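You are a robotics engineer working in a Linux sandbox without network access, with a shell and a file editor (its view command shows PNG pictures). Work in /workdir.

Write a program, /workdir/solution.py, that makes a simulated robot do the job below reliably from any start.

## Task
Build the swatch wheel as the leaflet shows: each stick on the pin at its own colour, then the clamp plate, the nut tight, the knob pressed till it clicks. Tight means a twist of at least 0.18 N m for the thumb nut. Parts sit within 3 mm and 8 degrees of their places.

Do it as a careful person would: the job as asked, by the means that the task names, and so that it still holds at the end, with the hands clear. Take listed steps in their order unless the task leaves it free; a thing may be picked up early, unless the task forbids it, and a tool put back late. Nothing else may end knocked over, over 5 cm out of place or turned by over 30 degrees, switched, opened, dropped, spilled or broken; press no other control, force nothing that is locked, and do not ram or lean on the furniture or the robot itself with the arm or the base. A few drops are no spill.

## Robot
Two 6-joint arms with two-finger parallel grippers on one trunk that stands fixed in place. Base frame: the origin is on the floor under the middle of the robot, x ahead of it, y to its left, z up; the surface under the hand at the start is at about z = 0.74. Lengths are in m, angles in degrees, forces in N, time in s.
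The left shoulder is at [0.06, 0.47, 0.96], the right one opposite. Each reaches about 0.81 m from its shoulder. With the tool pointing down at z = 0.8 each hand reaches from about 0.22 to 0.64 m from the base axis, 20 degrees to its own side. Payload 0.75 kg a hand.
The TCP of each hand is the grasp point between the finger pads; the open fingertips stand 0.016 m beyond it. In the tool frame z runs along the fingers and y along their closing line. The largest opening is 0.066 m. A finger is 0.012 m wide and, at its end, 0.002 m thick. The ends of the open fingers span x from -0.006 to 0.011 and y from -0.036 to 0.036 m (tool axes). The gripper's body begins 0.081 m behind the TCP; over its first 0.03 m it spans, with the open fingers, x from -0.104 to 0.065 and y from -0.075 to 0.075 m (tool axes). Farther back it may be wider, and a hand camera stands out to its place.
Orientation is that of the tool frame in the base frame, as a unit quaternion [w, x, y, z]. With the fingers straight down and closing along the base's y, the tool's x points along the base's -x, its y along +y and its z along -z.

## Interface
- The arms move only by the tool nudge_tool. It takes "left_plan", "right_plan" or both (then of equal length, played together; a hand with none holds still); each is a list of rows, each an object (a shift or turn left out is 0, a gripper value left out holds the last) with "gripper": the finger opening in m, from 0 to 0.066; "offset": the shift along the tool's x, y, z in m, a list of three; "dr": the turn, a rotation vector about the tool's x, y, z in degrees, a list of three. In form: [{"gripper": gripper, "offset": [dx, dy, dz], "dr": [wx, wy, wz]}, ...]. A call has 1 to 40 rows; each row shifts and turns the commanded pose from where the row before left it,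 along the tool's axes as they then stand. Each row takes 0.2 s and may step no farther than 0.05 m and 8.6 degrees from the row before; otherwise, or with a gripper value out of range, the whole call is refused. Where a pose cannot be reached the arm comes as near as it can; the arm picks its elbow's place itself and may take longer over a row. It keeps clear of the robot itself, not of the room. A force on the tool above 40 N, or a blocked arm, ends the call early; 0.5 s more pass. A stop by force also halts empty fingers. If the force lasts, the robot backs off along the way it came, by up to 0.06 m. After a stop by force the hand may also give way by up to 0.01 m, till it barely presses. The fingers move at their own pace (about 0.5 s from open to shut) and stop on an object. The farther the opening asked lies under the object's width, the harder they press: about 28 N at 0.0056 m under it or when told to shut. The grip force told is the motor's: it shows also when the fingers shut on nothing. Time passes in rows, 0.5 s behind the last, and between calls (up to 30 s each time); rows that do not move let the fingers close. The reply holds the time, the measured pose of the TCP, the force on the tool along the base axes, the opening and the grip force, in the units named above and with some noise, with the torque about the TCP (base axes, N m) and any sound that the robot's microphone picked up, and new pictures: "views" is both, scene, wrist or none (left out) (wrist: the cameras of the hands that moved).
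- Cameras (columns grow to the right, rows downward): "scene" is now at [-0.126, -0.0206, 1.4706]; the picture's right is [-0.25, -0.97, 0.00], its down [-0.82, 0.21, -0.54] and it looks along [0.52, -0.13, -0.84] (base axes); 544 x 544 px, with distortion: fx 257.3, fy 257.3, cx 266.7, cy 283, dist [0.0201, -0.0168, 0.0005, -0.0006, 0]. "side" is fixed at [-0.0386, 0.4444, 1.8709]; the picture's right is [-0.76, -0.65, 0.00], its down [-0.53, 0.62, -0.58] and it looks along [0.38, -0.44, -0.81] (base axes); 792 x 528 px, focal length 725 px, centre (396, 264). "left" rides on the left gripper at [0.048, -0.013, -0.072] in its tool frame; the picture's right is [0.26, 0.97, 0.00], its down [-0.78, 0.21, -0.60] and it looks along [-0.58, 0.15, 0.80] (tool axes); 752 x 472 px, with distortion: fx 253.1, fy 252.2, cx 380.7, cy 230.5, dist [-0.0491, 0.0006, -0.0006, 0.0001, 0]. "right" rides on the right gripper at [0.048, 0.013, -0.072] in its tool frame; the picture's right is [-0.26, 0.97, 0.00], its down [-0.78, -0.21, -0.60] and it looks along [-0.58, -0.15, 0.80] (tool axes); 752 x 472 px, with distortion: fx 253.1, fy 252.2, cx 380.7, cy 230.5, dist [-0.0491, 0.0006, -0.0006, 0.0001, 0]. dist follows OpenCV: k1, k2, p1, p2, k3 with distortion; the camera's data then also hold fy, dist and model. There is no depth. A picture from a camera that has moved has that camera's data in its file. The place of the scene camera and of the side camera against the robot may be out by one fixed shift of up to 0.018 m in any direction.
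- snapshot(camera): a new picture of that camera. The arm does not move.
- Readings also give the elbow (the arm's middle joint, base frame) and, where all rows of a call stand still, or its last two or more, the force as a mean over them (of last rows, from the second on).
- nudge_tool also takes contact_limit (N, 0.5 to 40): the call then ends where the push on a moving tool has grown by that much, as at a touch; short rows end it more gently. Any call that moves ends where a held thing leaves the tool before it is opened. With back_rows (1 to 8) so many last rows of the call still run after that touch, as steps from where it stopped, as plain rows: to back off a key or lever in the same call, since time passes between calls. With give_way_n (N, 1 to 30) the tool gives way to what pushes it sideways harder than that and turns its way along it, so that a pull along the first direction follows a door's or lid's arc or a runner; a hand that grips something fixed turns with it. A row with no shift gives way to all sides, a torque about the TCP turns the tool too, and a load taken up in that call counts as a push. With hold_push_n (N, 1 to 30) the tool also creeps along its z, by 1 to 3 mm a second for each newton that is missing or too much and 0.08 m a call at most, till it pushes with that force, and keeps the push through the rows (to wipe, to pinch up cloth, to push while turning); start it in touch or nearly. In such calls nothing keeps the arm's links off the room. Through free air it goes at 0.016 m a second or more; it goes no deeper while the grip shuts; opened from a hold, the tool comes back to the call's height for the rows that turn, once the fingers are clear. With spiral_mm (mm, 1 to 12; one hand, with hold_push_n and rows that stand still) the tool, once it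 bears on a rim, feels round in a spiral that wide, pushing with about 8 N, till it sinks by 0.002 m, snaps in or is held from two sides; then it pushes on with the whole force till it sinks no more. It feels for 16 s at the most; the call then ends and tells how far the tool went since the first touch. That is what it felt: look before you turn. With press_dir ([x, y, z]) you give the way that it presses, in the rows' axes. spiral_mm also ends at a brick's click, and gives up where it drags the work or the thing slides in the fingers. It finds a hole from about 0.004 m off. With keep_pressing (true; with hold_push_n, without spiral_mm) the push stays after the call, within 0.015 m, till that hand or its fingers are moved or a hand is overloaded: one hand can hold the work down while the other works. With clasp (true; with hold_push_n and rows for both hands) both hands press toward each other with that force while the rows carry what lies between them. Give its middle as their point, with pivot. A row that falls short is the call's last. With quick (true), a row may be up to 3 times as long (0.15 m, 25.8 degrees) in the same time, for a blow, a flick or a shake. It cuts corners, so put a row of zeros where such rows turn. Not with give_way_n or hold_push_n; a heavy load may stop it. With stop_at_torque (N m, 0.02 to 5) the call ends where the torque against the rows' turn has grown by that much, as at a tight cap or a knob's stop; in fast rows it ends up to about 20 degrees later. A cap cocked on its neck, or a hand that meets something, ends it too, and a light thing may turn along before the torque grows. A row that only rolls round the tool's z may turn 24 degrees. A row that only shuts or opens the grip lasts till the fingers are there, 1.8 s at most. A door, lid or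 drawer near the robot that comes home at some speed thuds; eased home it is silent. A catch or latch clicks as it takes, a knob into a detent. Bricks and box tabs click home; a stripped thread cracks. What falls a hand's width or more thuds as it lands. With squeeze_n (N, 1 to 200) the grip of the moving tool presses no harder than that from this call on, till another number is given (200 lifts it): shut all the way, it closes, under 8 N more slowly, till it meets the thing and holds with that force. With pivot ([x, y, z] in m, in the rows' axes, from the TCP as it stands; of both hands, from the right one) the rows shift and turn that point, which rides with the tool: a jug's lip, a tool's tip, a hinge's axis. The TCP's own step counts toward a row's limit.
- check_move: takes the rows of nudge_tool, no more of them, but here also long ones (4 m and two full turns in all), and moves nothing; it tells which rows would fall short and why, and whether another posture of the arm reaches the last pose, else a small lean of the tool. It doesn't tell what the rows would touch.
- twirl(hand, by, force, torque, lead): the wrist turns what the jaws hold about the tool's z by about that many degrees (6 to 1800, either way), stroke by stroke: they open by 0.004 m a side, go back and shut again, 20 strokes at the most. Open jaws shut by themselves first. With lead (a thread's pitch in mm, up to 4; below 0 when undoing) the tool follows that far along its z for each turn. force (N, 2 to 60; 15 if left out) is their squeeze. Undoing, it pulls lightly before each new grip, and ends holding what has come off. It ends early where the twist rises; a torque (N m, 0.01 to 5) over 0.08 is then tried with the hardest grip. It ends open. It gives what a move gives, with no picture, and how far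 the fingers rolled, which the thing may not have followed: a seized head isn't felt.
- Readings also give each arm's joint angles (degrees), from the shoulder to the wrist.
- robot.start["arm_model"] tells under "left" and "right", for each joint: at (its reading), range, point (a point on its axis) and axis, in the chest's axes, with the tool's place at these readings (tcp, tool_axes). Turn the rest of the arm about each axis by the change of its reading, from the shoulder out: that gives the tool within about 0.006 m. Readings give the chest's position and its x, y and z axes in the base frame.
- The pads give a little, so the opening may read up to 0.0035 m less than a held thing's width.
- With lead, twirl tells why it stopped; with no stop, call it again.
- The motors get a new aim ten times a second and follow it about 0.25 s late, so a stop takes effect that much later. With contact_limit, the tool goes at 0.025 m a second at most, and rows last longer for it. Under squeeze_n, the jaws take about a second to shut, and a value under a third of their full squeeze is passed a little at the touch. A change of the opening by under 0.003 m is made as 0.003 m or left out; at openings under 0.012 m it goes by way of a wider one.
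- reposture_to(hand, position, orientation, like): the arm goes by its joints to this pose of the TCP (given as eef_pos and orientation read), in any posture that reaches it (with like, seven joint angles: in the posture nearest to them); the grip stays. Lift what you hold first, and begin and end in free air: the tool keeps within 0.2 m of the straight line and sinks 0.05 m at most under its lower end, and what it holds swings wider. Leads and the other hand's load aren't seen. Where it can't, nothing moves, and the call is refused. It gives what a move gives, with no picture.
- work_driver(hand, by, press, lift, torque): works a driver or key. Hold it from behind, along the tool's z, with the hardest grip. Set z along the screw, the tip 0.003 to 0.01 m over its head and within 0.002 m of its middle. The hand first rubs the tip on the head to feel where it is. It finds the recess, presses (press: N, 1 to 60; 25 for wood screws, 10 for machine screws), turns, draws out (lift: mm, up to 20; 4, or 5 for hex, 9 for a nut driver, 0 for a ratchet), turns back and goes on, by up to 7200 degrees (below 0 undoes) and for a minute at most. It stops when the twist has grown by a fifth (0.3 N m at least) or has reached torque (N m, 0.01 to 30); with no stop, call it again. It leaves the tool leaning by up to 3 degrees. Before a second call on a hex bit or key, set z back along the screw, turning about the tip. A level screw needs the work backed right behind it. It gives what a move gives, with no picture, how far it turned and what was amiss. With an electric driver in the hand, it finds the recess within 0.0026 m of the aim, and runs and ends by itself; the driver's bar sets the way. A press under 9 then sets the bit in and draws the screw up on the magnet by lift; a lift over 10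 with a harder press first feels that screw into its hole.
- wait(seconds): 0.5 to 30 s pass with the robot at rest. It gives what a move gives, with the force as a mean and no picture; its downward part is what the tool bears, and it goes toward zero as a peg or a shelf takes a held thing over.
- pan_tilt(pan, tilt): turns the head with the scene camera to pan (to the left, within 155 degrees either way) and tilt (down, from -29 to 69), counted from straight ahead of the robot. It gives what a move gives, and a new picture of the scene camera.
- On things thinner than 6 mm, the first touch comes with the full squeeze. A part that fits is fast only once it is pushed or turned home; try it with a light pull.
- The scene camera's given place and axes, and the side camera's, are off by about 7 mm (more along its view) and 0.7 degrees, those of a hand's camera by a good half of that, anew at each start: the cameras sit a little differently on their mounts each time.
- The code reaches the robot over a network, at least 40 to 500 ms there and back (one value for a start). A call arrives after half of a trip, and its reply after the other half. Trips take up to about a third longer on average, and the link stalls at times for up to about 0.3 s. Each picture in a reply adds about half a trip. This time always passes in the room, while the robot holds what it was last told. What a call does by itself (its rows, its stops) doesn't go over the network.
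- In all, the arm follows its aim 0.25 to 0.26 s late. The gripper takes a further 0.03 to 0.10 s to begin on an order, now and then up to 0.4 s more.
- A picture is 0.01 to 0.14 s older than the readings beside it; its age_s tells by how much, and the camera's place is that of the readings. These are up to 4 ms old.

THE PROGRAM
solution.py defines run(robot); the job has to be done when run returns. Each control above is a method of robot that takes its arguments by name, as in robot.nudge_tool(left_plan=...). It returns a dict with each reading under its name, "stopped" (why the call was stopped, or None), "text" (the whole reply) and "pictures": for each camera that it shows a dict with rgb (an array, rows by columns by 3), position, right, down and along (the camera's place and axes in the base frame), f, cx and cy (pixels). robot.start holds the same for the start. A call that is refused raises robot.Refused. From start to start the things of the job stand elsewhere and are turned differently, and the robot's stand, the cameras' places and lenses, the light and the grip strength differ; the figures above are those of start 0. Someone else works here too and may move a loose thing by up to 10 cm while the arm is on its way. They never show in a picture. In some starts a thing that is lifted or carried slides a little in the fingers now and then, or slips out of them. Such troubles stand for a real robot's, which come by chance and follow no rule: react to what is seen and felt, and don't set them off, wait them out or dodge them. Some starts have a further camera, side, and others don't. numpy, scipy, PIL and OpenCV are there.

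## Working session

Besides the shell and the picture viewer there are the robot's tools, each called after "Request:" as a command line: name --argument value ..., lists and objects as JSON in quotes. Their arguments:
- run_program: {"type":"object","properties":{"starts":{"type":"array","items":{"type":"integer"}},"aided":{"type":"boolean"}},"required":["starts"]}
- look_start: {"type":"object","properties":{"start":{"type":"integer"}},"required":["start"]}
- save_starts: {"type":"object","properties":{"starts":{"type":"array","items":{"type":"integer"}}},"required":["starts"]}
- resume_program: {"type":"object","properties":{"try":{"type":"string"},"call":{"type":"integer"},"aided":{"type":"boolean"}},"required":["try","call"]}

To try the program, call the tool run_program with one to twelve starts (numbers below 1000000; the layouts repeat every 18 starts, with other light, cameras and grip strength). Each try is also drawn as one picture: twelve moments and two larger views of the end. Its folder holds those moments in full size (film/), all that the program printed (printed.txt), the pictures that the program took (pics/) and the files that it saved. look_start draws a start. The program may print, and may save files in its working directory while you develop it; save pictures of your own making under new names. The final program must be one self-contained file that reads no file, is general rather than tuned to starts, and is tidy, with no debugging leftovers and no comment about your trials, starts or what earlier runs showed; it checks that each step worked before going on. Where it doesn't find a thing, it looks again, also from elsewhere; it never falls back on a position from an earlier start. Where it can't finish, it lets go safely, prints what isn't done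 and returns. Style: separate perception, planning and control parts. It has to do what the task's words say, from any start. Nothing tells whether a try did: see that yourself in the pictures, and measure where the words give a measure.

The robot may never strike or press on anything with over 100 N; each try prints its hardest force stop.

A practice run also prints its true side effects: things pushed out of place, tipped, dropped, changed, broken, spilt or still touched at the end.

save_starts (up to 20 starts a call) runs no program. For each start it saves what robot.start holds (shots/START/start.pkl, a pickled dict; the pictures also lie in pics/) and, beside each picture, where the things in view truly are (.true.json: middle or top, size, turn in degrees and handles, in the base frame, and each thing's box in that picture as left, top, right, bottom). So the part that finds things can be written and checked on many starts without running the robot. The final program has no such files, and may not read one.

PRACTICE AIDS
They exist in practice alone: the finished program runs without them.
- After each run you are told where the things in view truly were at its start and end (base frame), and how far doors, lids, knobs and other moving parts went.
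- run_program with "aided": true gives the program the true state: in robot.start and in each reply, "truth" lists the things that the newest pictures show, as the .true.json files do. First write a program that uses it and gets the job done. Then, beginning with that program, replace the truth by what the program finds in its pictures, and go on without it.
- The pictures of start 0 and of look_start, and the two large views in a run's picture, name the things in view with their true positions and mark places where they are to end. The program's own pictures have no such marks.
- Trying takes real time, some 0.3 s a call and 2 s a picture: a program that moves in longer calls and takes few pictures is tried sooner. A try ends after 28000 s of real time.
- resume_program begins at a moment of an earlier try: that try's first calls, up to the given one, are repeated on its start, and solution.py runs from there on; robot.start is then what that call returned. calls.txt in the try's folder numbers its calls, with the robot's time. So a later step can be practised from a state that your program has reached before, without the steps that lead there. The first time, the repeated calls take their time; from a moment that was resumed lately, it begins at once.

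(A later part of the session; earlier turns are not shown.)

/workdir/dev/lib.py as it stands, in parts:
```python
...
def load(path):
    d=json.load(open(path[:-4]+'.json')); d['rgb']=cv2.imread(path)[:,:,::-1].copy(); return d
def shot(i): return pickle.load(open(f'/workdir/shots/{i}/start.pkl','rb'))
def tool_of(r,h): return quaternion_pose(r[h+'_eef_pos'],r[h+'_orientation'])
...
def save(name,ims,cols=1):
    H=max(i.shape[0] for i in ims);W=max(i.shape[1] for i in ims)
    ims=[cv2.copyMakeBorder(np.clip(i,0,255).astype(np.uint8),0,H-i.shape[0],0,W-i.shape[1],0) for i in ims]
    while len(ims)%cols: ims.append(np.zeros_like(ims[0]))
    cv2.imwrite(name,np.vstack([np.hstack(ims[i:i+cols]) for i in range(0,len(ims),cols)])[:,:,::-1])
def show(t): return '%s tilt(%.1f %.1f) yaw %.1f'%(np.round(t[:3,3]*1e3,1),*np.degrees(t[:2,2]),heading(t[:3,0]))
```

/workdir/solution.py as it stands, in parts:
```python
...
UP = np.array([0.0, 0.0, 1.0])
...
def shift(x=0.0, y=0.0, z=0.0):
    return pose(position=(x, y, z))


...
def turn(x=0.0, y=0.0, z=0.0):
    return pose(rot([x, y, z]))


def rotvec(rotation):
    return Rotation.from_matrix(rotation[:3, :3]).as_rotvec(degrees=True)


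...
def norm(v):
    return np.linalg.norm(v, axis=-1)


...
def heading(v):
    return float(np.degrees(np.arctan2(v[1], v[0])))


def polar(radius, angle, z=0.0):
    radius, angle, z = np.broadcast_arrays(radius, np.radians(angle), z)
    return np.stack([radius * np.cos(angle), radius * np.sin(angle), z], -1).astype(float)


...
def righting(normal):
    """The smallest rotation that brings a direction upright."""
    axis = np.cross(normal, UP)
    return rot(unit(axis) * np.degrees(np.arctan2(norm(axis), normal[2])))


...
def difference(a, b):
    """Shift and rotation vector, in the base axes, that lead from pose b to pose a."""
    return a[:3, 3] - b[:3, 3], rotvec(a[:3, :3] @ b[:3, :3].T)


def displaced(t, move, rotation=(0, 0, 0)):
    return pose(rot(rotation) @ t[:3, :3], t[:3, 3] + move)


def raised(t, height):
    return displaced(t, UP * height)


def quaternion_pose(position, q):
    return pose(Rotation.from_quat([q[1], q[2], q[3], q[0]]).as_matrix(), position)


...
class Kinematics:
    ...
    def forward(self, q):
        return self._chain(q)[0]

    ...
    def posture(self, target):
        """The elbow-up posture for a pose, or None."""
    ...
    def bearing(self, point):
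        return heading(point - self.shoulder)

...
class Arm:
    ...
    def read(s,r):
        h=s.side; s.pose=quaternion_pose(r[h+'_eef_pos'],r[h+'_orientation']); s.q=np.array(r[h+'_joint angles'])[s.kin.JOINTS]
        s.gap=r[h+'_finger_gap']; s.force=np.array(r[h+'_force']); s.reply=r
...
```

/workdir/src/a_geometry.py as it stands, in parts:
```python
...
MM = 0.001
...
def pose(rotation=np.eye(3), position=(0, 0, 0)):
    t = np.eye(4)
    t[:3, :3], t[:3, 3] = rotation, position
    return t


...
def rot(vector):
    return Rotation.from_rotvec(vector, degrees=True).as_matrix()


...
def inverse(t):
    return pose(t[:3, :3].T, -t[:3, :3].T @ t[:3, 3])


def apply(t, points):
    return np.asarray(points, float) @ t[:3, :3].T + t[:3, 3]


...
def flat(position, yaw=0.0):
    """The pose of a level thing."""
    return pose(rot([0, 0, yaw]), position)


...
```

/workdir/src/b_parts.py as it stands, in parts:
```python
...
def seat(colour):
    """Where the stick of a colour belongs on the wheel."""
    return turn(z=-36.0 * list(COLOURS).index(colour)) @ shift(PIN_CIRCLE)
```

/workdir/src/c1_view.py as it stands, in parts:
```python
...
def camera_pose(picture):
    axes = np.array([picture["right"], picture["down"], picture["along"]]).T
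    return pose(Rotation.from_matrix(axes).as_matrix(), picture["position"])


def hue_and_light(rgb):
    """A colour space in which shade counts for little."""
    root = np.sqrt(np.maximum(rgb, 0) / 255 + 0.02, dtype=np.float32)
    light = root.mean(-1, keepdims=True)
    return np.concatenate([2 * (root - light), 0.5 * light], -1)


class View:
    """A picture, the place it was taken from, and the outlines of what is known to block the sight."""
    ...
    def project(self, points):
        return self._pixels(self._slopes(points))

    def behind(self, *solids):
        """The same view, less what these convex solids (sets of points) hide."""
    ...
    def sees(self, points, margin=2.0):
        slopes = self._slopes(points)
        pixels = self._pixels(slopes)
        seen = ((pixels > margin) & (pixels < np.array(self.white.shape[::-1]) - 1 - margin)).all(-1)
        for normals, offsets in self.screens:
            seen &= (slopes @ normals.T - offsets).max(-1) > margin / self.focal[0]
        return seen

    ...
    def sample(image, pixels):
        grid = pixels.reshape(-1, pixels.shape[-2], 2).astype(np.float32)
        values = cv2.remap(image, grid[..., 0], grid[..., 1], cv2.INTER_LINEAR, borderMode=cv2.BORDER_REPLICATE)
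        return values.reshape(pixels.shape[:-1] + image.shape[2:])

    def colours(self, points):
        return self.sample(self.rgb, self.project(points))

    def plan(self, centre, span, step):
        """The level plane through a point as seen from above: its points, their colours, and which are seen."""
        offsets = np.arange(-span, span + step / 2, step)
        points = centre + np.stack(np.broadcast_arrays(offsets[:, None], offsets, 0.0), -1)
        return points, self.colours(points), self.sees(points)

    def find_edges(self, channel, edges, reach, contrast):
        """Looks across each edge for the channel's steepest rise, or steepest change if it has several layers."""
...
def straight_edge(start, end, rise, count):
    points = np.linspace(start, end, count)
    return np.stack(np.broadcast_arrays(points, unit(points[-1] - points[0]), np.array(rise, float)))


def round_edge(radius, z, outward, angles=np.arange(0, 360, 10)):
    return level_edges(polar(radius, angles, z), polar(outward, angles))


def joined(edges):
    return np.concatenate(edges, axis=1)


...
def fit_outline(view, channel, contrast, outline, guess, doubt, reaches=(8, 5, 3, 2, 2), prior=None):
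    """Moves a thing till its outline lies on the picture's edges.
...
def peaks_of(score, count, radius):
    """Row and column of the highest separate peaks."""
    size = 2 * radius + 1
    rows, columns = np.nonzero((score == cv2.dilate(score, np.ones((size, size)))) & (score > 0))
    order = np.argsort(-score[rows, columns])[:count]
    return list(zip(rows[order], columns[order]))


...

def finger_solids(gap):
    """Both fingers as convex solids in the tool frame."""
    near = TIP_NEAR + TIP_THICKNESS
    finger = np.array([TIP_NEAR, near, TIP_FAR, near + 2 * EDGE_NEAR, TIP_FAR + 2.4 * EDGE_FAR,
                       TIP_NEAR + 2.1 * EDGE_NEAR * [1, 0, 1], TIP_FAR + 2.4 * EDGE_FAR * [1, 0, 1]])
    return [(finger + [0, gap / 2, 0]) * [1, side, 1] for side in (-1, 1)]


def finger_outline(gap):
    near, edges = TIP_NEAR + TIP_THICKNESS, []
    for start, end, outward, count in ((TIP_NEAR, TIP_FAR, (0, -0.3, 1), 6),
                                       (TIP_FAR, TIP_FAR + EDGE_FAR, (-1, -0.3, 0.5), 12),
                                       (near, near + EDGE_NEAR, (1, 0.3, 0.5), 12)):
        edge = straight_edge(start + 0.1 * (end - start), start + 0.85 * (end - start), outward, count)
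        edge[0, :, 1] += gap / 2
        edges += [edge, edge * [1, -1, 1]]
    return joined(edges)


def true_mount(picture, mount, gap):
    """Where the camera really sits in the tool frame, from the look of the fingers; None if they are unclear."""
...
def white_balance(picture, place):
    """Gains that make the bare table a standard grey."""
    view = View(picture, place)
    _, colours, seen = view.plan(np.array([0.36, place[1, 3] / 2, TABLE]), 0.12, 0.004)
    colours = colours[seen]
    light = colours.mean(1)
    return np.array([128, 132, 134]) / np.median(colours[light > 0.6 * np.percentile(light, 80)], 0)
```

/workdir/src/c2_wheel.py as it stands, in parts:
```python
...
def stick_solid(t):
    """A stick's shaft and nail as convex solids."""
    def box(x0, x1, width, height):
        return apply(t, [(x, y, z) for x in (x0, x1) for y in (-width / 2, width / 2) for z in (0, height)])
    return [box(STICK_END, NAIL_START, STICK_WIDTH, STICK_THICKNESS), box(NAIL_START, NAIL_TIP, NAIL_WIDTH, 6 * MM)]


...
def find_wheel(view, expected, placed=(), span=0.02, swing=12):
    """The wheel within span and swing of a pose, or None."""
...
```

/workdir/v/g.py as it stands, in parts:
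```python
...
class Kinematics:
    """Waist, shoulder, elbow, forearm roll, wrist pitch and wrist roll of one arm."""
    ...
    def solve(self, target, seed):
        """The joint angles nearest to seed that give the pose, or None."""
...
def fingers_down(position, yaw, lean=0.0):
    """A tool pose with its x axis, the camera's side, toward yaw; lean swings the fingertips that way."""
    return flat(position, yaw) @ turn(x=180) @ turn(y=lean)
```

```bash
cd /workdir && cat > dev/u2.py <<'EOF'
from lib import *
s=shot(4); L=pickle.load(open('runs/006_start4/log.pkl','rb')); kin=Kinematics(s,'right')
def sim(f):
    a=tool_of(s,'right'); a=fingers_down(a[:3,3],180); E=[]
    for name,kw,r,aim in L:
        if 'right_plan' not in kw: continue
        for row in kw['right_plan']: a=f(a,np.array(row['offset']),np.array(row['dr']))
        q=np.array(r['right_joint angles'])[kin.JOINTS]; E.append(kin.solve(a,q)-q)
    E=np.array(E); return np.round([E[1+8*i:9+8*i].mean(0) for i in (0,2,4)],2).ravel()
for al in(0,.25,.5,1): print(al,sim(lambda a,o,w:a@pose(rot(w),rot(w*al)@o)))
for n in(3,4,5): print('round',n,sim(lambda a,o,w:a@pose(rot(np.round(w,n-3)),np.round(o,n))))
print('euler',sim(lambda a,o,w:a@pose(Rotation.from_euler('xyz',w,degrees=True).as_matrix(),o)))
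E=[]
for name,kw,r,aim in L[1:]:
    q=np.array(r['right_joint angles'])[kin.JOINTS]; E.append(kin.solve(aim,q)-q)
E=np.array(E)
print([ (k,np.round(np.array(r['right_joint angles'])[[1,3,5]],1)) for k,(n,kw,r,a) in enumerate(L) if k in(1,2,3,4,10,11,12,18,19,20,26,27,28,34,35,36)])
EOF
python3 dev/u2.py
```

```text
0 [ 0.16 -0.12  0.66  0.25 -0.75  0.32  0.06  1.08 -0.6   0.17 -0.7   0.58  0.06  1.31 -1.19  0.16 -0.45  0.66]
0.25 [-0.08 -0.71  1.54  0.25 -1.04  0.08  0.41 -2.55  5.17  0.17 -2.83  0.94  1.08 -5.29  9.2   0.15 -4.25  1.68]
0.5 [ -0.32  -1.31   2.42   0.25  -1.33  -0.17   0.79  -5.96  10.4    0.17  -4.66   1.31   2.21 -11.24  18.01   0.13  -7.11   2.82]
1 [ -0.83  -2.52   4.22   0.26  -1.91  -0.67   1.59 -12.35  19.76   0.16  -7.62   2.11   4.86 -22.16  32.69   0.1  -10.87   5.48]
round 3 [ -1.73   2.96  -2.49   0.12   0.    -6.14  -4.3    5.06 -11.02  -5.55   2.24 -27.2   -1.29  -2.75   5.32 -15.45 -14.55 -37.83]
round 4 [ 0.64 -0.36  1.39 -1.32 -2.09 -0.53  2.1  -2.    5.12 -5.95 -6.43 -1.17  2.44 -0.73  2.34 -6.78 -3.14  0.37]
round 5 [ 0.13 -0.11  0.66  0.31 -0.75  0.17  0.03  1.01 -0.52  0.3  -0.68  0.13 -0.01  1.28 -1.18  0.41 -0.37  0.08]
euler [ 0.12 -0.15  0.72  0.37 -0.83  0.38 -0.14  0.9  -0.26  0.85 -1.12  0.68 -0.31  0.97 -0.56  1.44 -1.25  0.77]
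[(1, array([47.7, 60.9, 71.6])), (2, array([47.8, 59.9, 71.8])), (3, array([48.1, 59.8, 71.7])), (4, array([48.1, 59.6, 71.9])), (10, array([48.7, 58.9, 72.2])), (11, array([48.5, 59.3, 72. ])), (12, array([48.1, 59.8, 71.6])), (18, array([47.2, 60.4, 72. ])), (19, array([47.2, 60.5, 71.8])), (20, array([47.1, 60.7, 71.7])), (26, array([47.1, 61.2, 71.4])), (27, array([47.1, 61.2, 71.2])), (28, array([46.9, 61.4, 71.1])), (34, array([47. , 61.2, 71.2])), (35, array([47. , 60.9, 71.7])), (36, array([47. , 61.6, 71.3]))]
```

```bash
cd /workdir && cat > dev/u3.py <<'EOF'
from lib import *
from scipy.optimize import least_squares
s=shot(0); MT={}
for h in('left','right'):
    p=s['pictures'][h]; m=inverse(tool_of(s,h))@camera_pose(p); MT[h]=(m,true_mount(p,m,0.066))
def view(f):
    h='left' if 'left' in f else 'right'; p=load(f); T=camera_pose(p)@inverse(MT[h][0])
    return View(p,T@MT[h][1]).behind(*[apply(T,x) for x in finger_solids(0.066)])
def one(d,eye,y0):
    w,end,rh,ns,th=d; E=[]
    for sd in(-1,1):
        near=sd*(eye[1]-y0)>w/2
        if near and abs(eye[1]-y0)>0.2*eye[2]: continue
        E.append(straight_edge((end+.002,y0+sd*w/2,th),(ns-.006,y0+sd*w/2,th),(0,-sd,0),14))
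    E.append(straight_edge((end,y0-.004,th),(end,y0+.004,th),(1,0,0),5))
    c=round_edge(rh,th,1,np.arange(0,360,30)); c[0,:,1]+=y0; E.append(c)
    E.append(straight_edge((ns,y0-.001,th+.0005),(ns,y0+.001,th+.0005),(-1,0,0),3))
    return joined(E)
def five(d): return lambda eye: joined([one(d,eye,k*.035) for k in range(-2,3)])
if __name__=='__main__':
    d=np.array([12,-9,2.6,46,3])*MM; V=[];ims=[]
    for f,c in(('009_right',(0.495,-0.36)),('010_right',(0.495,-0.36)),('023_left',(0.509,0.155)),('025_left',(0.509,0.155))):
        v=view(f'runs/002_start0/pics/{f}.png'); best=None
        for dx in range(-12,13,4):
          for dy in range(-12,13,4):
            ft=fit_outline(v,v.white,15,five(d),flat((c[0]+0.0365+dx*MM,c[1]+dy*MM,RAILS),180),[.02]*3+[5,5,5],(8,5,3,2))
            if best is None or ft.count>best.count: best=ft
        print(f,show(best.pose),best.support,best.count); V.append([v,best.pose])
    for it in range(3):
        M=[]
        for v,t in V:
            eye=apply(inverse(t),v.eye); e=five(d)(eye); ok=v.sees(apply(t,e[0]),3)
            px,ac,fo=v.find_edges(v.white,(apply(t,e[0]),e[1]@t[:3,:3].T,e[2]@t[:3,:3].T),3 if it else 5,15); M.append((eye,px,ac,fo&ok))
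        def f(x):
            o=[]
            for i,((v,t),(eye,px,ac,ok)) in enumerate(zip(V,M)):
                y=x[4+6*i:][:6]; dd=np.r_[x[:4]*MM,d[4]]; e=five(dd)(eye)
                o.append(((v.project(apply(t@pose(rot(y[3:]),y[:3]*MM),e[0]))-px)*ac).sum(1)[ok])
            return np.concatenate(o)
        r=least_squares(f,np.r_[d[:4]/MM,np.zeros(6*len(V))],loss='cauchy',f_scale=.4); d[:4]=r.x[:4]*MM
        for i,vv in enumerate(V): y=r.x[4+6*i:][:6]; vv[1]=vv[1]@pose(rot(y[3:]),y[:3]*MM)
        print(d/MM,np.median(abs(r.fun)))
    for v,t in V:
        print(show(t))
        P=np.stack(np.broadcast_arrays(np.arange(-20,100,.2)[:,None],np.arange(-90,90,.2),3.),-1)*MM
        im=v.colours(apply(t,P)).clip(0,255); im[::50,::4]=(0,255,0); im[::4,::50]=(0,255,0); ims.append(im)
    save('v/a.png',ims,2)
EOF
python3 dev/u3.py
```

```text
009_right [ 535.1 -353.5  756.4] tilt(-0.4 -1.6) yaw -179.1 0.7857142857142857 132
010_right [ 533.9 -356.3  756.5] tilt(-0.7 -1.5) yaw -179.3 0.6934306569343066 95
023_left [543.9 166.3 752. ] tilt(2.5 -0.7) yaw -175.1 0.80625 129
025_left [545.3 158.9 754.8] tilt(2.2 0.6) yaw -175.6 0.7213114754098361 132
[11.3412 -7.9389  2.3403 48.1242  3.    ] 0.11662836212744657
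[11.3431 -7.9289  2.359  48.6104  3.    ] 0.10731631352664894
[11.3431 -7.9252  2.3596 50.38    3.    ] 0.10763520318623031
[ 534.9 -353.5  757.8] tilt(-1.5 -2.1) yaw -178.7
[ 533.6 -356.4  757.7] tilt(-2.0 -2.0) yaw -178.8
[543.7 166.3 753.2] tilt(1.7 -0.5) yaw -175.2
[545.1 158.9 755.5] tilt(2.0 0.4) yaw -175.4
```

View /workdir/v/a.png

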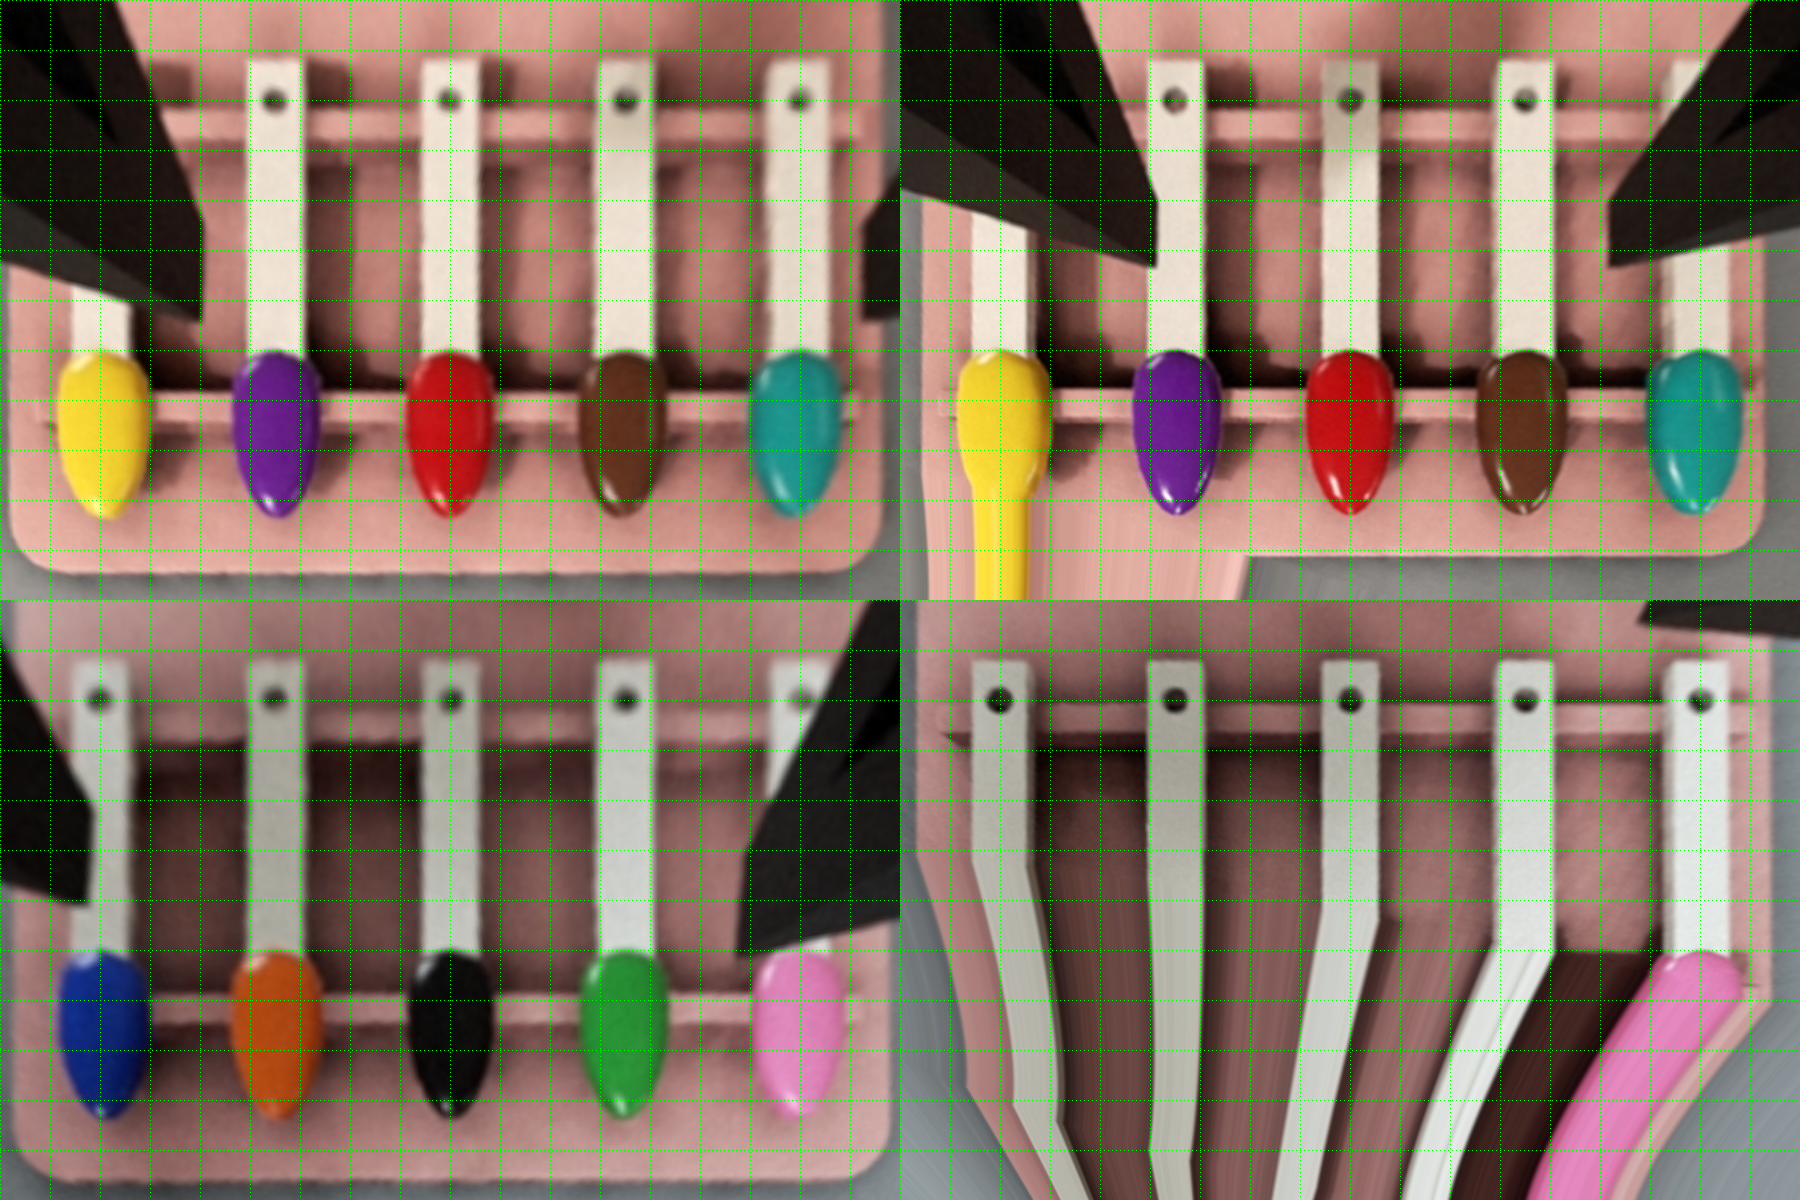

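```bash
cd /workdir && sed -i 's/^STICK_WIDTH, STICK_THICKNESS, STICK_HOLE = .*/STICK_WIDTH, STICK_THICKNESS, STICK_HOLE = 11.3 * MM, 3 * MM, 2.4 * MM/; s/^STICK_END, NAIL_START.*/STICK_END, NAIL_START, NAIL_TIP, NAIL_WIDTH = -8 * MM, 50.4 * MM, 83 * MM, 18 * MM/' src/b_parts.py && cat > dev/u4.py <<'EOF'
from lib import *
ims=[]
for i in(0,5,11,15):
    s=shot(i)
    for c in('scene','side','right'):
        p=s['pictures'][c]; v=View(p,camera_pose(p))
        P=np.stack(np.broadcast_arrays(np.arange(.5,0,-.002)[:,None],np.arange(.55,-.55,-.002),0.83),-1)
        im=(v.colours(P)/255).clip(0,1)**.5*255*v.sees(P)[...,None]; im[::25,::6]=(0,255,0); im[150,::2]=(255,0,0); ims.append(im)
save('v/a.png',ims,3)
EOF
python3 dev/u4.py
```

```text
(no output)
```

View /workdir/v/a.png

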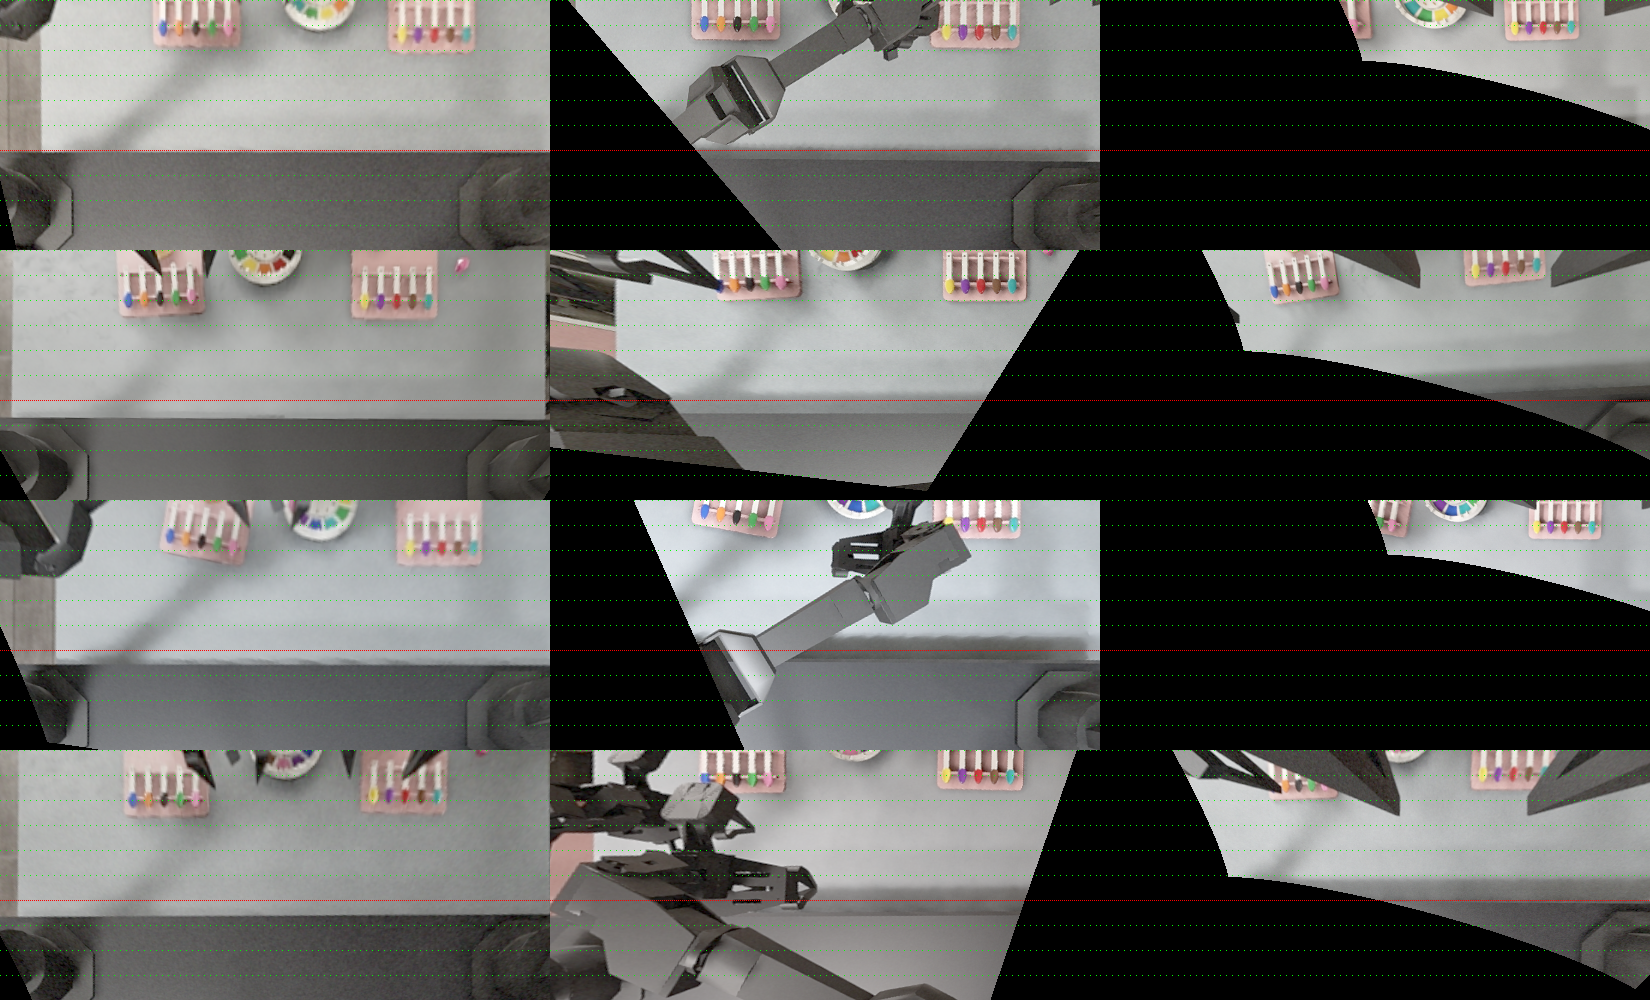

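```bash
cd /workdir && python3 - <<'EOF'
import re
s=open('src/c1_view.py').read()
old=s[s.index('def finger_solids'):s.index('def finger_outline')]
new='''def finger_solids(gap):
    """The fingers and their bulky roots as convex solids in the tool frame."""
    near = TIP_NEAR + TIP_THICKNESS
    blade = np.array([TIP_NEAR, near, TIP_FAR, near + 2 * EDGE_NEAR, TIP_FAR + 2.4 * EDGE_FAR,
                      TIP_NEAR + 2.1 * EDGE_NEAR * [1, 0, 1], TIP_FAR + 2.4 * EDGE_FAR * [1, 0, 1]])
    root = np.array([(x, y, z) for x in (-60, 19) for y in (16, 70) for z in (-30, -58)]) * MM
    return [(solid + [0, gap / 2, 0]) * [1, side, 1] for side in (-1, 1) for solid in (blade, root)]


'''
open('src/c1_view.py','w').write(s.replace(old,new))
EOF
cat > src/c3_stick.py <<'EOF'


# ---- The sticks ----------------------------------------------------------------------

def stick_outline(eye):
    """The white shaft's sides and end, its hole, and the nail's root."""
    top, half = STICK_THICKNESS, STICK_WIDTH / 2
    edges = [straight_edge((STICK_END, -4 * MM, top), (STICK_END, 4 * MM, top), (1, 0, 0), 6),
             straight_edge((NAIL_START, -2 * MM, top), (NAIL_START, 2 * MM, top), (-1, 0, 0), 4),
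             round_edge(STICK_HOLE, top, 1, np.arange(0, 360, 30))]
    for side in (-1, 1):
        z = top / 2 if side * eye[1] > half else top
        edges.append(straight_edge((STICK_END + MM, side * half, z), (NAIL_START - 2 * MM, side * half, z),
                                   (0, -side, 0), 24))
    return joined(edges)


def nail_colour(view, t):
    """The name of the nail's colour, judged against the white of the shaft; None if it is hidden."""
    def median(x0, x1):
        points = apply(t, [(x, y, 4 * MM) for x in np.linspace(x0, x1, 8) for y in (-2.5 * MM, 0, 2.5 * MM)])
        seen = view.sees(points)
        return np.median(view.colours(points)[seen], 0) if seen.sum() >= 6 else None

    nail, shaft = median(NAIL_START + 5 * MM, NAIL_TIP - 9 * MM), median(20 * MM, NAIL_START - 4 * MM)
    if nail is None or shaft is None:
        return None
    misses = norm(hue_and_light(np.array(list(COLOURS.values()))) - hue_and_light(nail / shaft * 215))
    return list(COLOURS)[misses.argmin()] if misses.min() < 0.3 else None


def stick_guesses(view, colour, near, span, count=6):
    """The likeliest poses about a place: a patch of the colour with a white strip leading away from it."""
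    points, colours, seen = view.plan(near + UP * STICK_THICKNESS, span + 0.07, 1.5 * MM)
    likeness = np.exp(-(norm(hue_and_light(colours) - hue_and_light(np.array(COLOURS[colour]))) / 0.3) ** 2) * seen
    nail_middle, yaws, guesses = 65 * MM, np.arange(0, 360, 3), []
    strip = polar(np.linspace(20, 66, 12) * MM, yaws[:, None] + 180)
    for row, column in peaks_of(cv2.GaussianBlur(likeness, (0, 0), 3.0), 30, 4):
        for slide in polar(np.array([0, 3, 3, 3, 3]) * MM, np.array([0, 0, 90, 180, 270])):
            middle = points[row, column] + slide
            lines = [middle + strip + polar(aside * MM, yaws[:, None] + 90) for aside in (-9, -3, 3, 9)]
            left, left_in, right_in, right = (view.sample(view.white, view.project(line)) for line in lines)
            ridge = np.minimum(left_in, right_in) / (np.maximum(left, right) + 20)
            score = (np.clip(ridge - 0.9, 0, 0.4) * view.sees(lines[1])).mean(1)
            yaw = yaws[score.argmax()]
            place = middle - polar(nail_middle, yaw) - UP * STICK_THICKNESS
            if norm(place - near) < span + 0.01:
                guesses.append((score.max() * likeness[row, column] ** 0.3, flat(place, yaw)))
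    return [guess for score, guess in sorted(guesses, key=lambda pair: -pair[0])[:count] if score > 0.03]


def fit_stick(view, guess, tilt_doubt=1.5):
    doubt = [0.008, 0.005, 0.008, tilt_doubt, tilt_doubt, 6]
    return fit_outline(view, view.white, 12, stick_outline, guess, doubt, (8, 6, 4, 3, 2))


def find_stick(view, colour, near, span):
    """The stick of a colour with its hole within span of a place, or None."""
    best = None
    for guess in stick_guesses(view, colour, near, span):
        fit = fit_stick(view, guess)
        good = fit.count >= 25 and fit.support > (best.support if best else 0.6)
        if good and nail_colour(view, fit.pose) == colour:
            best = fit
            if best.support > 0.85:
                break
    return best
EOF
cat > dev/u5.py <<'EOF'
from lib import *
import u3
for f,cs,c in(('009_right','yellow purple red brown teal black',(0.53,-0.36)),('010_right','yellow purple red brown teal',(0.53,-0.36)),('023_left','blue orange black green pink red',(0.54,0.155))):
    v=u3.view(f'runs/002_start0/pics/{f}.png')
    for col in cs.split():
        t0=time.time(); ft=find_stick(v,col,np.array([*c,RAILS]),0.1); print(f,col,ft and (show(ft.pose),round(ft.support,2),ft.count,np.round(ft.doubt*[1e3,1e3,1e3,1,1,1],1)),round(time.time()-t0,2))
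EOF
python3 dev/u5.py
cat > src/e_arm.py <<'EOF'


# ======================================================================================
# Control: one arm with its hand and camera
# ======================================================================================

class Mishap(Exception):
    """A step went wrong in a way that another attempt may mend."""


class Arm:
    """Moves are given as true tool poses.

    The joints stick within a dead band, so each command leads its goal by what the joints
    have lately trailed in that direction. The readings are turned against the truth by a
    few degrees; that skew is measured from what the camera sees.
    """

    TRAIL = np.array([[-0.15, -1.8, -0.4, -0.35, -0.6, -0.45], [0.2, 0.35, 0.7, 0.35, 0.1, 0.15]])
    RUN_UP = np.array([0.6, 0.9, 1.3, 0.9, -1.6, 1.2])

    def __init__(self, robot, side):
        self.robot, self.side = robot, side
        self.kin = Kinematics(robot.start, side)
        self.skew, self.gain = np.zeros(3), 1.0
        self._read(robot.start)
        self._restart()
        self.mount = inverse(self.reading) @ camera_pose(robot.start["pictures"][side])

    # ---- Readings

    def _read(self, reply):
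        self.reading = quaternion_pose(reply[self.side + "_eef_pos"], reply[self.side + "_orientation"])
        angles = np.array(reply[self.side + "_joint angles"])[self.kin.JOINTS]
        q = self.kin.solve(self.reading, angles)
        self.q = q if q is not None and np.abs(q - angles).max() < 3 else angles
        self.gap = reply[self.side + "_finger_gap"]
        self.squeeze = reply[self.side + "_grasp_force"]

    def _restart(self):
        self.aim, self.trail = self.reading, self.TRAIL.copy()

    def _skew_at(self, position):
        return rot([0, 0, self.kin.bearing(position)]) @ self.skew

    @property
    def pose(self):
        return displaced(self.reading, 0, self._skew_at(self.reading[:3, 3]))

    def as_read(self, t):
        return displaced(t, 0, -self._skew_at(t[:3, 3]))

    def correct_skew(self, rotation):
        """Takes in that the tool is truly turned further by this rotation vector."""
        self.skew += rot([0, 0, -self.kin.bearing(self.reading[:3, 3])]) @ rotation

    def room(self, t):
        return self.kin.room(self.as_read(t))

    def call(self, name, **arguments):
        try:
            reply = getattr(self.robot, name)(**arguments)
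        except self.robot.Refused as refusal:
            raise Mishap(f"{name} was refused: {refusal}")
        if self.side + "_eef_pos" in reply:
            self._read(reply)
        if reply["stopped"]:
            self._restart()
        return reply

    def picture(self):
        return self.call("snapshot", camera=self.side)["pictures"][self.side]

    def look(self):
        t = self.pose
        view = View(self.picture(), t @ self.mount, self.gain)
        return view.behind(*(apply(t, solid) for solid in finger_solids(self.gap)))

    # ---- Moves

    def _joints_for(self, t):
        q = self.kin.posture(self.as_read(t))
        if q is None or (q < self.kin.range[:, 0]).any() or (q > self.kin.range[:, 1]).any():
            raise Mishap("a place is out of reach")
        return q

    def _line(self, start, end, step):
        """Postures that take the tool straight from one posture to another."""
        a, b = self.kin.forward(start), self.kin.forward(end)
        rolled = self.kin.forward(np.r_[end[:5], start[5]])
        swing = abs(end[5] - start[5]) + norm(difference(rolled, a)[1])
        count = int(np.ceil(max(norm(b[:3, 3] - a[:3, 3]) / step, swing / 8.0, 1)))
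        path = []
        for share in np.arange(1, count) / count:
            q = start + share * (end - start)
            straight = self.kin.solve(pose(self.kin.forward(q)[:3, :3], a[:3, 3] + share * (b - a)[:3, 3]), q)
            path.append(q if straight is None else straight)
        return path + [end]

    def _rows(self, commands):
        rows = []
        for command in commands:
            move, rotation = difference(command, self.aim)
            count = int(np.ceil(max(norm(move) / 0.049, norm(rotation) / 8.5, 1)))
            for _ in range(count):
                step = inverse(self.aim) @ displaced(self.aim, move / count, rotation / count)
                rows.append({"offset": step[:3, 3].tolist(), "dr": rotvec(step).tolist()})
                self.aim = self.aim @ step
        return rows

    def send(self, rows, **options):
        for first in range(0, len(rows), 40):
            reply = self.call("nudge_tool", **{self.side + "_plan": rows[first:first + 40]}, **options)
            if reply["stopped"]:
                raise Mishap(reply["stopped"])
        return reply

    def _drive(self, path, gap=None, free=True):
        """Runs through postures; where a joint turns about, its slack is taken up first."""
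        q, joints = self.q, np.arange(6)
        commanded = self.kin.solve(self.aim, q)
        lead = self.trail.mean(0) if commanded is None else commanded - q
        rising, run, commands = np.zeros(6, int), np.zeros(6), []
        for goal in path:
            step = goal - q
            moving = np.abs(step) > 0.03
            run = np.where(moving & (rising != (step > 0)), 0, run) + np.abs(step)
            rising = np.where(moving, step > 0, rising)
            needed = np.where(moving, self.trail[rising, joints], lead)
            if not commands and np.abs(needed - lead).max() > 0.5:
                commands.append(q + lead + 0.85 * (needed - lead))
            q, lead = goal, needed
            commands.append(q + lead)
        limits = self.kin.range + [0.05, -0.05]
        rows = self._rows([self.kin.forward(np.clip(c, limits[:, 0], limits[:, 1])) for c in commands])
        if gap is not None:
            rows[0]["gripper"] = gap
        reply = self.send(rows + [{}])
        if free:
            lesson = np.clip(q - self.q, -1, 1) * (run > 0.5)
            self.trail[rising, joints] += 0.6 * lesson
        return reply

    def _path(self, targets, step):
        path = [self.q]
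        for target in targets:
            path += self._line(path[-1], self._joints_for(target), step)
        return path[1:]

    def move(self, *targets, step=0.04, gap=None, free=True):
        """Goes straight from target to target; free says that nothing is touched or dragged."""
        return self._drive(self._path(targets, step), gap, free)

    def arrive(self, target, via=(), gap=None, step=0.04):
        """Comes to a pose with each joint from its own fixed side, which makes the end repeatable."""
        goal = self._joints_for(target)
        start = goal - self.RUN_UP
        start[5] = np.clip(start[5], *self.kin.range[5])
        path = self._path(via, step)
        path += self._line(path[-1] if path else self.q, start - 0.2 * self.RUN_UP * [1, 1, 1, 1, 1, 0], step)
        return self._drive(path + [start, start + 0.4 * self.RUN_UP, start + 0.75 * self.RUN_UP, goal], gap)

    def miss(self, target, point=(0, 0, 0)):
        """How far a point of the tool is from where it would be at the target."""
        return apply(self.pose, point) - apply(target, point)

    def settle(self, target, within, point=(0, 0, 0), tries=5, **options):
        """Arrives again and again, till a point of the tool is that near its place sideways."""
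        for _ in range(tries):
            self.arrive(target, **options)
            options = {}
            miss = self.miss(target, point)
            if norm(miss[:2]) < within and abs(miss[2]) < within + MM:
                break

    # ---- Fingers

    def open(self, gap):
        for _ in range(4):
            self.send([{"gripper": gap}])
            if abs(self.gap - gap) < 2 * MM:
                return
        raise Mishap("the fingers do not open")

    def close(self, force):
        self.send([{"gripper": 0.0}], squeeze_n=force)
        for _ in range(4):
            before = self.gap
            if self.squeeze > 0.5 * min(force, 20):
                return
            self.send([{}])
EOF
cat > dev/hook.py <<'EOF'


# ---- development hooks
import pickle
np.set_printoptions(precision=4, suppress=True, linewidth=200)
LOG=[]
_call=Arm.call
def _logged(self,name,**kw):
    r=_call(self,name,**kw)
    keep={k:v for k,v in r.items() if k!='pictures'}
    LOG.append(dict(n=len(LOG)+1,name=name,side=self.side,kw=kw,r=keep,pose=self.pose,reading=self.reading,mount=self.mount,gain=self.gain,gap=self.gap,skew=self.skew.copy(),q=self.q))
    if name!='snapshot':
        qa=self.kin.solve(self.aim,self.q); h=self.side
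        extra=[l for l in r['text'].split('\n') if not l.startswith(('clock','left_','right_','chest','head pan','left joints','right joints','truth'))]
        print('  [%d %.0f] %s %s'%(len(LOG),r['clock'],h[0],name if name!='nudge_tool' else len(kw.get(h+'_plan',[]))),np.round(self.pose[:3,3]*1e3,1),'e',None if qa is None else np.round(qa-self.q,1),'q',np.round(self.q).astype(int),'F',r[h+'_force'],'g %.1f %.0f'%(self.gap*1e3,self.squeeze),*extra)
    else: print('  [%d] picture'%len(LOG))
    return r
Arm.call=_logged
def show(t): return '%s tilt(%.1f %.1f) yaw %.1f'%(np.round(t[:3,3]*1e3,1),*np.degrees(t[:2,2]),heading(t[:3,0]))
def showfit(f): return None if f is None else '%s s%.2f n%d d%s'%(show(f.pose),f.support,f.count,np.round(f.doubt*[1e3,1e3,1e3,1,1,1],1))
_run=run
def run(robot):
    try: _run(robot)
    finally: pickle.dump(LOG,open('log.pkl','wb'))
EOF
cat > dev/e5.py <<'EOF'


def run(robot):
    T={}
    def truth(r):
        for t in r.get('truth',[]): T[t['name']]=t
    truth(robot.start)
    A={h:Arm(robot,h) for h in('left','right')}
    for h,sg in(('left',1),('right',-1)):
        a=A[h]; a.move(fingers_down([0.33,0.33*sg,0.86],90*sg))
        p=a.picture(); m=true_mount(p,a.mount,a.gap); print('mount',None if m is None else (m-a.mount)[:3,3]*1e3)
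        if m is not None: a.mount=m
        a.gain=white_balance(p,a.pose@a.mount); print(a.gain)
    R,L=A['right'],A['left']
    def see(a,w,placed=(),level=True,**kw):
        v=a.look(); f=find_wheel(v,w,placed,**kw); truth(LOG[-1]['r']); print('wheel',showfit(f),'truth',T['swatch wheel base']['centre'],T['swatch wheel base']['yaw'],T['swatch wheel base']['tilt'])
        if f is None: return w
        LOG[-1]['wheel']=f.pose
        if level:
            rel=inverse(a.pose)@f.pose; a.correct_skew(rotvec(righting(f.pose[:3,2]))); w=a.pose@rel
            return flat(w[:3,3],heading(w[:3,0]))
        return f.pose
    c=T['swatch wheel base']['centre']; w=flat([c[0],c[1],HUB_HEIGHT],0)
    def post(a,w,yaw=None):
        b=a.kin.bearing(w[:3,3])+180
        for lean in range(0,-56,-4):
            g=fingers_down(w[:3,3]+UP*0.012,b,lean)@shift(-0.003,0,-0.016)
            if a.room(g)>0 and a.room(raised(g,0.045))>0: return g,lean
    g,lean=post(R,w); print('lean',lean)
    R.move(raised(g,0.11)@shift(0,0,-0.02)); w=see(R,w,span=0.13,swing=180)
    g,lean=post(R,w); R.arrive(raised(g,0.045)); w=see(R,w)
    g,lean=post(R,w); print('lean',lean); R.settle(raised(g,0.045),2*MM,gap=0.03); R.move(g); w=see(R,w); R.close(200)
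    rel=inverse(w)@R.pose; goal=flat([0.41,-0.02,w[2,3]],heading(w[:3,0])+10)
    R.move(goal@rel,step=0.012,free=False); w=see(R,R.pose@inverse(rel),level=False); R.move(R.pose,free=False)
    R.open(0.03); R.move(raised(R.pose,0.05),gap=0.066); w=see(R,flat(w[:3,3],heading(w[:3,0])))
    g,lean=post(R,w); print('lean',lean); R.settle(raised(g,0.045),2*MM,gap=0.03); w=see(R,w); g,lean=post(R,w); R.move(g); R.close(200)
    rel=inverse(w)@R.pose; goal=flat([0.315,-0.03,w[2,3]],heading(w[:3,0])-10)
    R.move(goal@rel,step=0.012,free=False); w=see(R,R.pose@inverse(rel),level=False)
    R.move(R.pose@turn(z=20),free=False); w=see(R,w,level=False,swing=28)
    R.open(0.03); R.move(raised(R.pose,0.05),gap=0.066); w=see(R,flat(w[:3,3],heading(w[:3,0])))
    for k,dz,r in((100,.04,.055),(160,.04,.055),(220,.04,.055),(280,.04,.055),(340,.04,.055),(20,.04,.055),(20,.12,.1),(240,.1,.1)):
        R.arrive(fingers_down(w[:3,3]-polar(r,k)+UP*(dz+.02),k)); see(R,w,level=False)
    # one stick
    R.move(fingers_down([0.44,-0.3,0.9],-10)); v=R.look(); S={}
    for col in COLOURS:
        f=find_stick(v,col,np.array([0.53,-0.28,RAILS]),0.15); print(col,showfit(f))
        if f: S[col]=f.pose
    GR=shift(0.023,0,-0.010)@turn(y=180)@shift(-0.004,0,-0.016)
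    for col in('red','brown'):
        s=flat(S[col][:3,3],heading(S[col][:3,0])); g=s@GR
        if R.room(g)<0:
            for d in(3,-3,6,-6,9,-9):
                g=s@shift(0.023)@turn(z=d)@shift(-0.023)@GR
                if R.room(g)>0: break
        R.arrive(raised(g,0.04),gap=0.066); f=find_stick(R.look(),col,s[:3,3],0.03); print(col,showfit(f))
        g=flat(f.pose[:3,3],heading(f.pose[:3,0]))@inverse(s)@g
        R.settle(raised(g,0.025),1.5*MM,gap=0.028); R.move(raised(g,-0.005),step=0.008,free=False); print('miss',R.miss(g)*1e3); R.close(200)
        hold=inverse(GR); v=R.look(); f=fit_outline(v,v.white,12,stick_outline,R.pose@hold,[.004,.001,.001,1,2,1]); print('held',show(inverse(R.pose)@f.pose@turn(y=180)),showfit(f))
        R.move(raised(R.pose,0.03),step=0.01); v=R.look(); f=fit_outline(v,v.white,12,stick_outline,R.pose@hold,[.004,.001,.001,1,2,1]); hold=inverse(R.pose)@f.pose; print('held',show(hold@turn(y=180)),showfit(f))
        tgt=lambda h: raised(w@seat(col),h)@inverse(hold)
        print('room',R.room(tgt(0.01)))
        up=raised(R.pose,0.86-R.pose[2,3]); R.arrive(tgt(0.025),via=[up,raised(tgt(0),0.86-tgt(0)[2,3])])
        for h in(0.011,0.010):
            v=R.look(); f=fit_outline(v,v.white,8,stick_outline,R.pose@hold,[.004,.001,.001,1,2,1],(3,2,2)); print('held',show(inverse(R.pose)@f.pose@turn(y=180)),showfit(f))
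            f=find_wheel(v.behind(*stick_solid(R.pose@hold)),w,['red'] if col!='red' else []); print('wheel',showfit(f)); LOG[-1]['wheel']=f.pose
            rel=inverse(R.pose)@f.pose; R.correct_skew(rotvec(righting(f.pose[:3,2]))); w=R.pose@rel
            R.settle(tgt(h),0.7*MM,hold[:3,3]); print('miss',R.miss(tgt(h),hold[:3,3])*1e3)
        for h in(0.010,0.005,0.002):
            if h<0.01: R.move(tgt(h),free=False)
            v=R.look(); f=find_wheel(v.behind(*stick_solid(R.pose@hold)),w,['red'] if col!='red' else []); LOG[-1]['wheel']=f.pose
            print('miss',R.miss(tgt(h),hold[:3,3])*1e3,'seen',show(inverse(f.pose@seat(col))@R.pose@hold))
        R.open(0.021); R.look(); R.move(raised(R.pose,0.035),step=0.01); R.open(0.066); see(R,w,[col],level=False); print([ (t['centre'],t['yaw'],t['tilt']) for t in LOG[-1]['r']['truth'] if t['name']=='swatch stick' and t['centre'][2]>0.77])
        R.move(raised(R.pose,0.03),fingers_down([0.44,-0.3,0.86],-10))
    # close looks at the round parts
    for a,names in((R,('thumb nut','gem knob')),(L,('clamp plate',))):
        for n in names:
            c=np.array(T[n]['centre']); b=a.kin.bearing(c)+180
            for dz,back,yaw in((0.06,0.0,0),(0.035,0.0,0),(0.03,0.04,0),(0.04,0,70)):
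                for lean in range(0,-50,-4):
                    g=pose(rot(polar(-lean,b-90))@fingers_down(c,b+yaw)[:3,:3],c+UP*dz+polar(back,b))
                    if a.room(g)>0: break
                a.move(g,gap=0.066); a.look()
        a.move(fingers_down([0.36,0.35*(1 if a is L else -1),0.9],180))
EOF
cat > dev/mk.sh <<'EOF'
#!/bin/bash
# mk.sh [experiment]: development build with hooks
cd /workdir; cat src/[a-e]*.py $(ls src/[f-z]*.py 2>/dev/null) $1 dev/hook.py > solution.py; python3 -c "import ast;ast.parse(open('solution.py').read())"
EOF
chmod +x dev/mk.sh; dev/mk.sh dev/e5.py
```

```text
009_right yellow None 0.51
009_right purple ('[ 533.7 -318.7  759.5] tilt(-0.6 -0.1) yaw -178.5', 1.0, 70, array([0.8, 0.3, 1.2, 1.5, 1. , 0.3])) 0.4
009_right red ('[ 534.3 -353.6  758.6] tilt(-0.5 -0.1) yaw -178.7', 1.0, 70, array([0.9, 0.1, 1.2, 1.5, 1. , 0.2])) 0.39
009_right brown ('[ 535.  -388.4  757.3] tilt(-0.2 -0.1) yaw -179.2', 0.99, 69, array([0.9, 0.4, 1.3, 1.4, 1. , 0.4])) 0.4
009_right teal ('[ 535.3 -422.6  756.8] tilt(-0.0 -0.0) yaw -179.1', 0.97, 68, array([1.1, 0.7, 1.5, 1.4, 1.2, 0.7])) 0.39
009_right black None 0.5
010_right yellow ('[ 535.1 -279.7  749.5] tilt(0.0 0.2) yaw -177.7', 1.0, 26, array([0.6, 1.2, 1.9, 1.5, 1.4, 1. ])) 0.38
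010_right purple ('[ 533.3 -321.2  758.2] tilt(-1.6 0.1) yaw -178.6', 1.0, 58, array([0.4, 0.2, 0.6, 1.4, 0.9, 0.3])) 0.39
010_right red ('[ 534.  -356.5  757.1] tilt(-1.3 -0.0) yaw -178.9', 1.0, 70, array([0.4, 0.1, 0.5, 1.4, 0.9, 0.2])) 0.37
010_right brown ('[ 533.8 -391.   757.2] tilt(0.4 -0.2) yaw -179.8', 0.91, 64, array([0.5, 0.3, 0.6, 1.3, 0.9, 0.4])) 0.26
010_right teal None 0.31
023_left blue ('[539.9 237.7 751. ] tilt(0.0 0.4) yaw -176.3', 0.96, 52, array([1.4, 0.9, 2. , 1.4, 1.2, 0.6])) 0.33
023_left orange ('[542.2 201.8 751.7] tilt(0.7 0.1) yaw -175.6', 1.0, 70, array([1.1, 0.4, 1.6, 1.5, 1.1, 0.4])) 0.37
023_left black ('[544.6 166.4 752. ] tilt(1.2 0.0) yaw -175.3', 1.0, 70, array([1.1, 0.2, 1.5, 1.5, 1. , 0.3])) 0.33
023_left green ('[547.5 131.3 751.8] tilt(1.1 0.0) yaw -175.0', 1.0, 70, array([1.1, 0.3, 1.5, 1.5, 1. , 0.3])) 0.36
023_left pink None 0.46
023_left red None 0.43
```

```bash
cd /workdir && sed -i 's|g=fingers_down(w\[:3,3\]+UP\*0.012,b,lean)@shift(-0.003,0,-0.016)|g=fingers_down(w[:3,3]+UP*0.026,b,lean)@shift(-0.005)|' dev/e5.py && dev/mk.sh dev/e5.py
```

```text
(no output)
```

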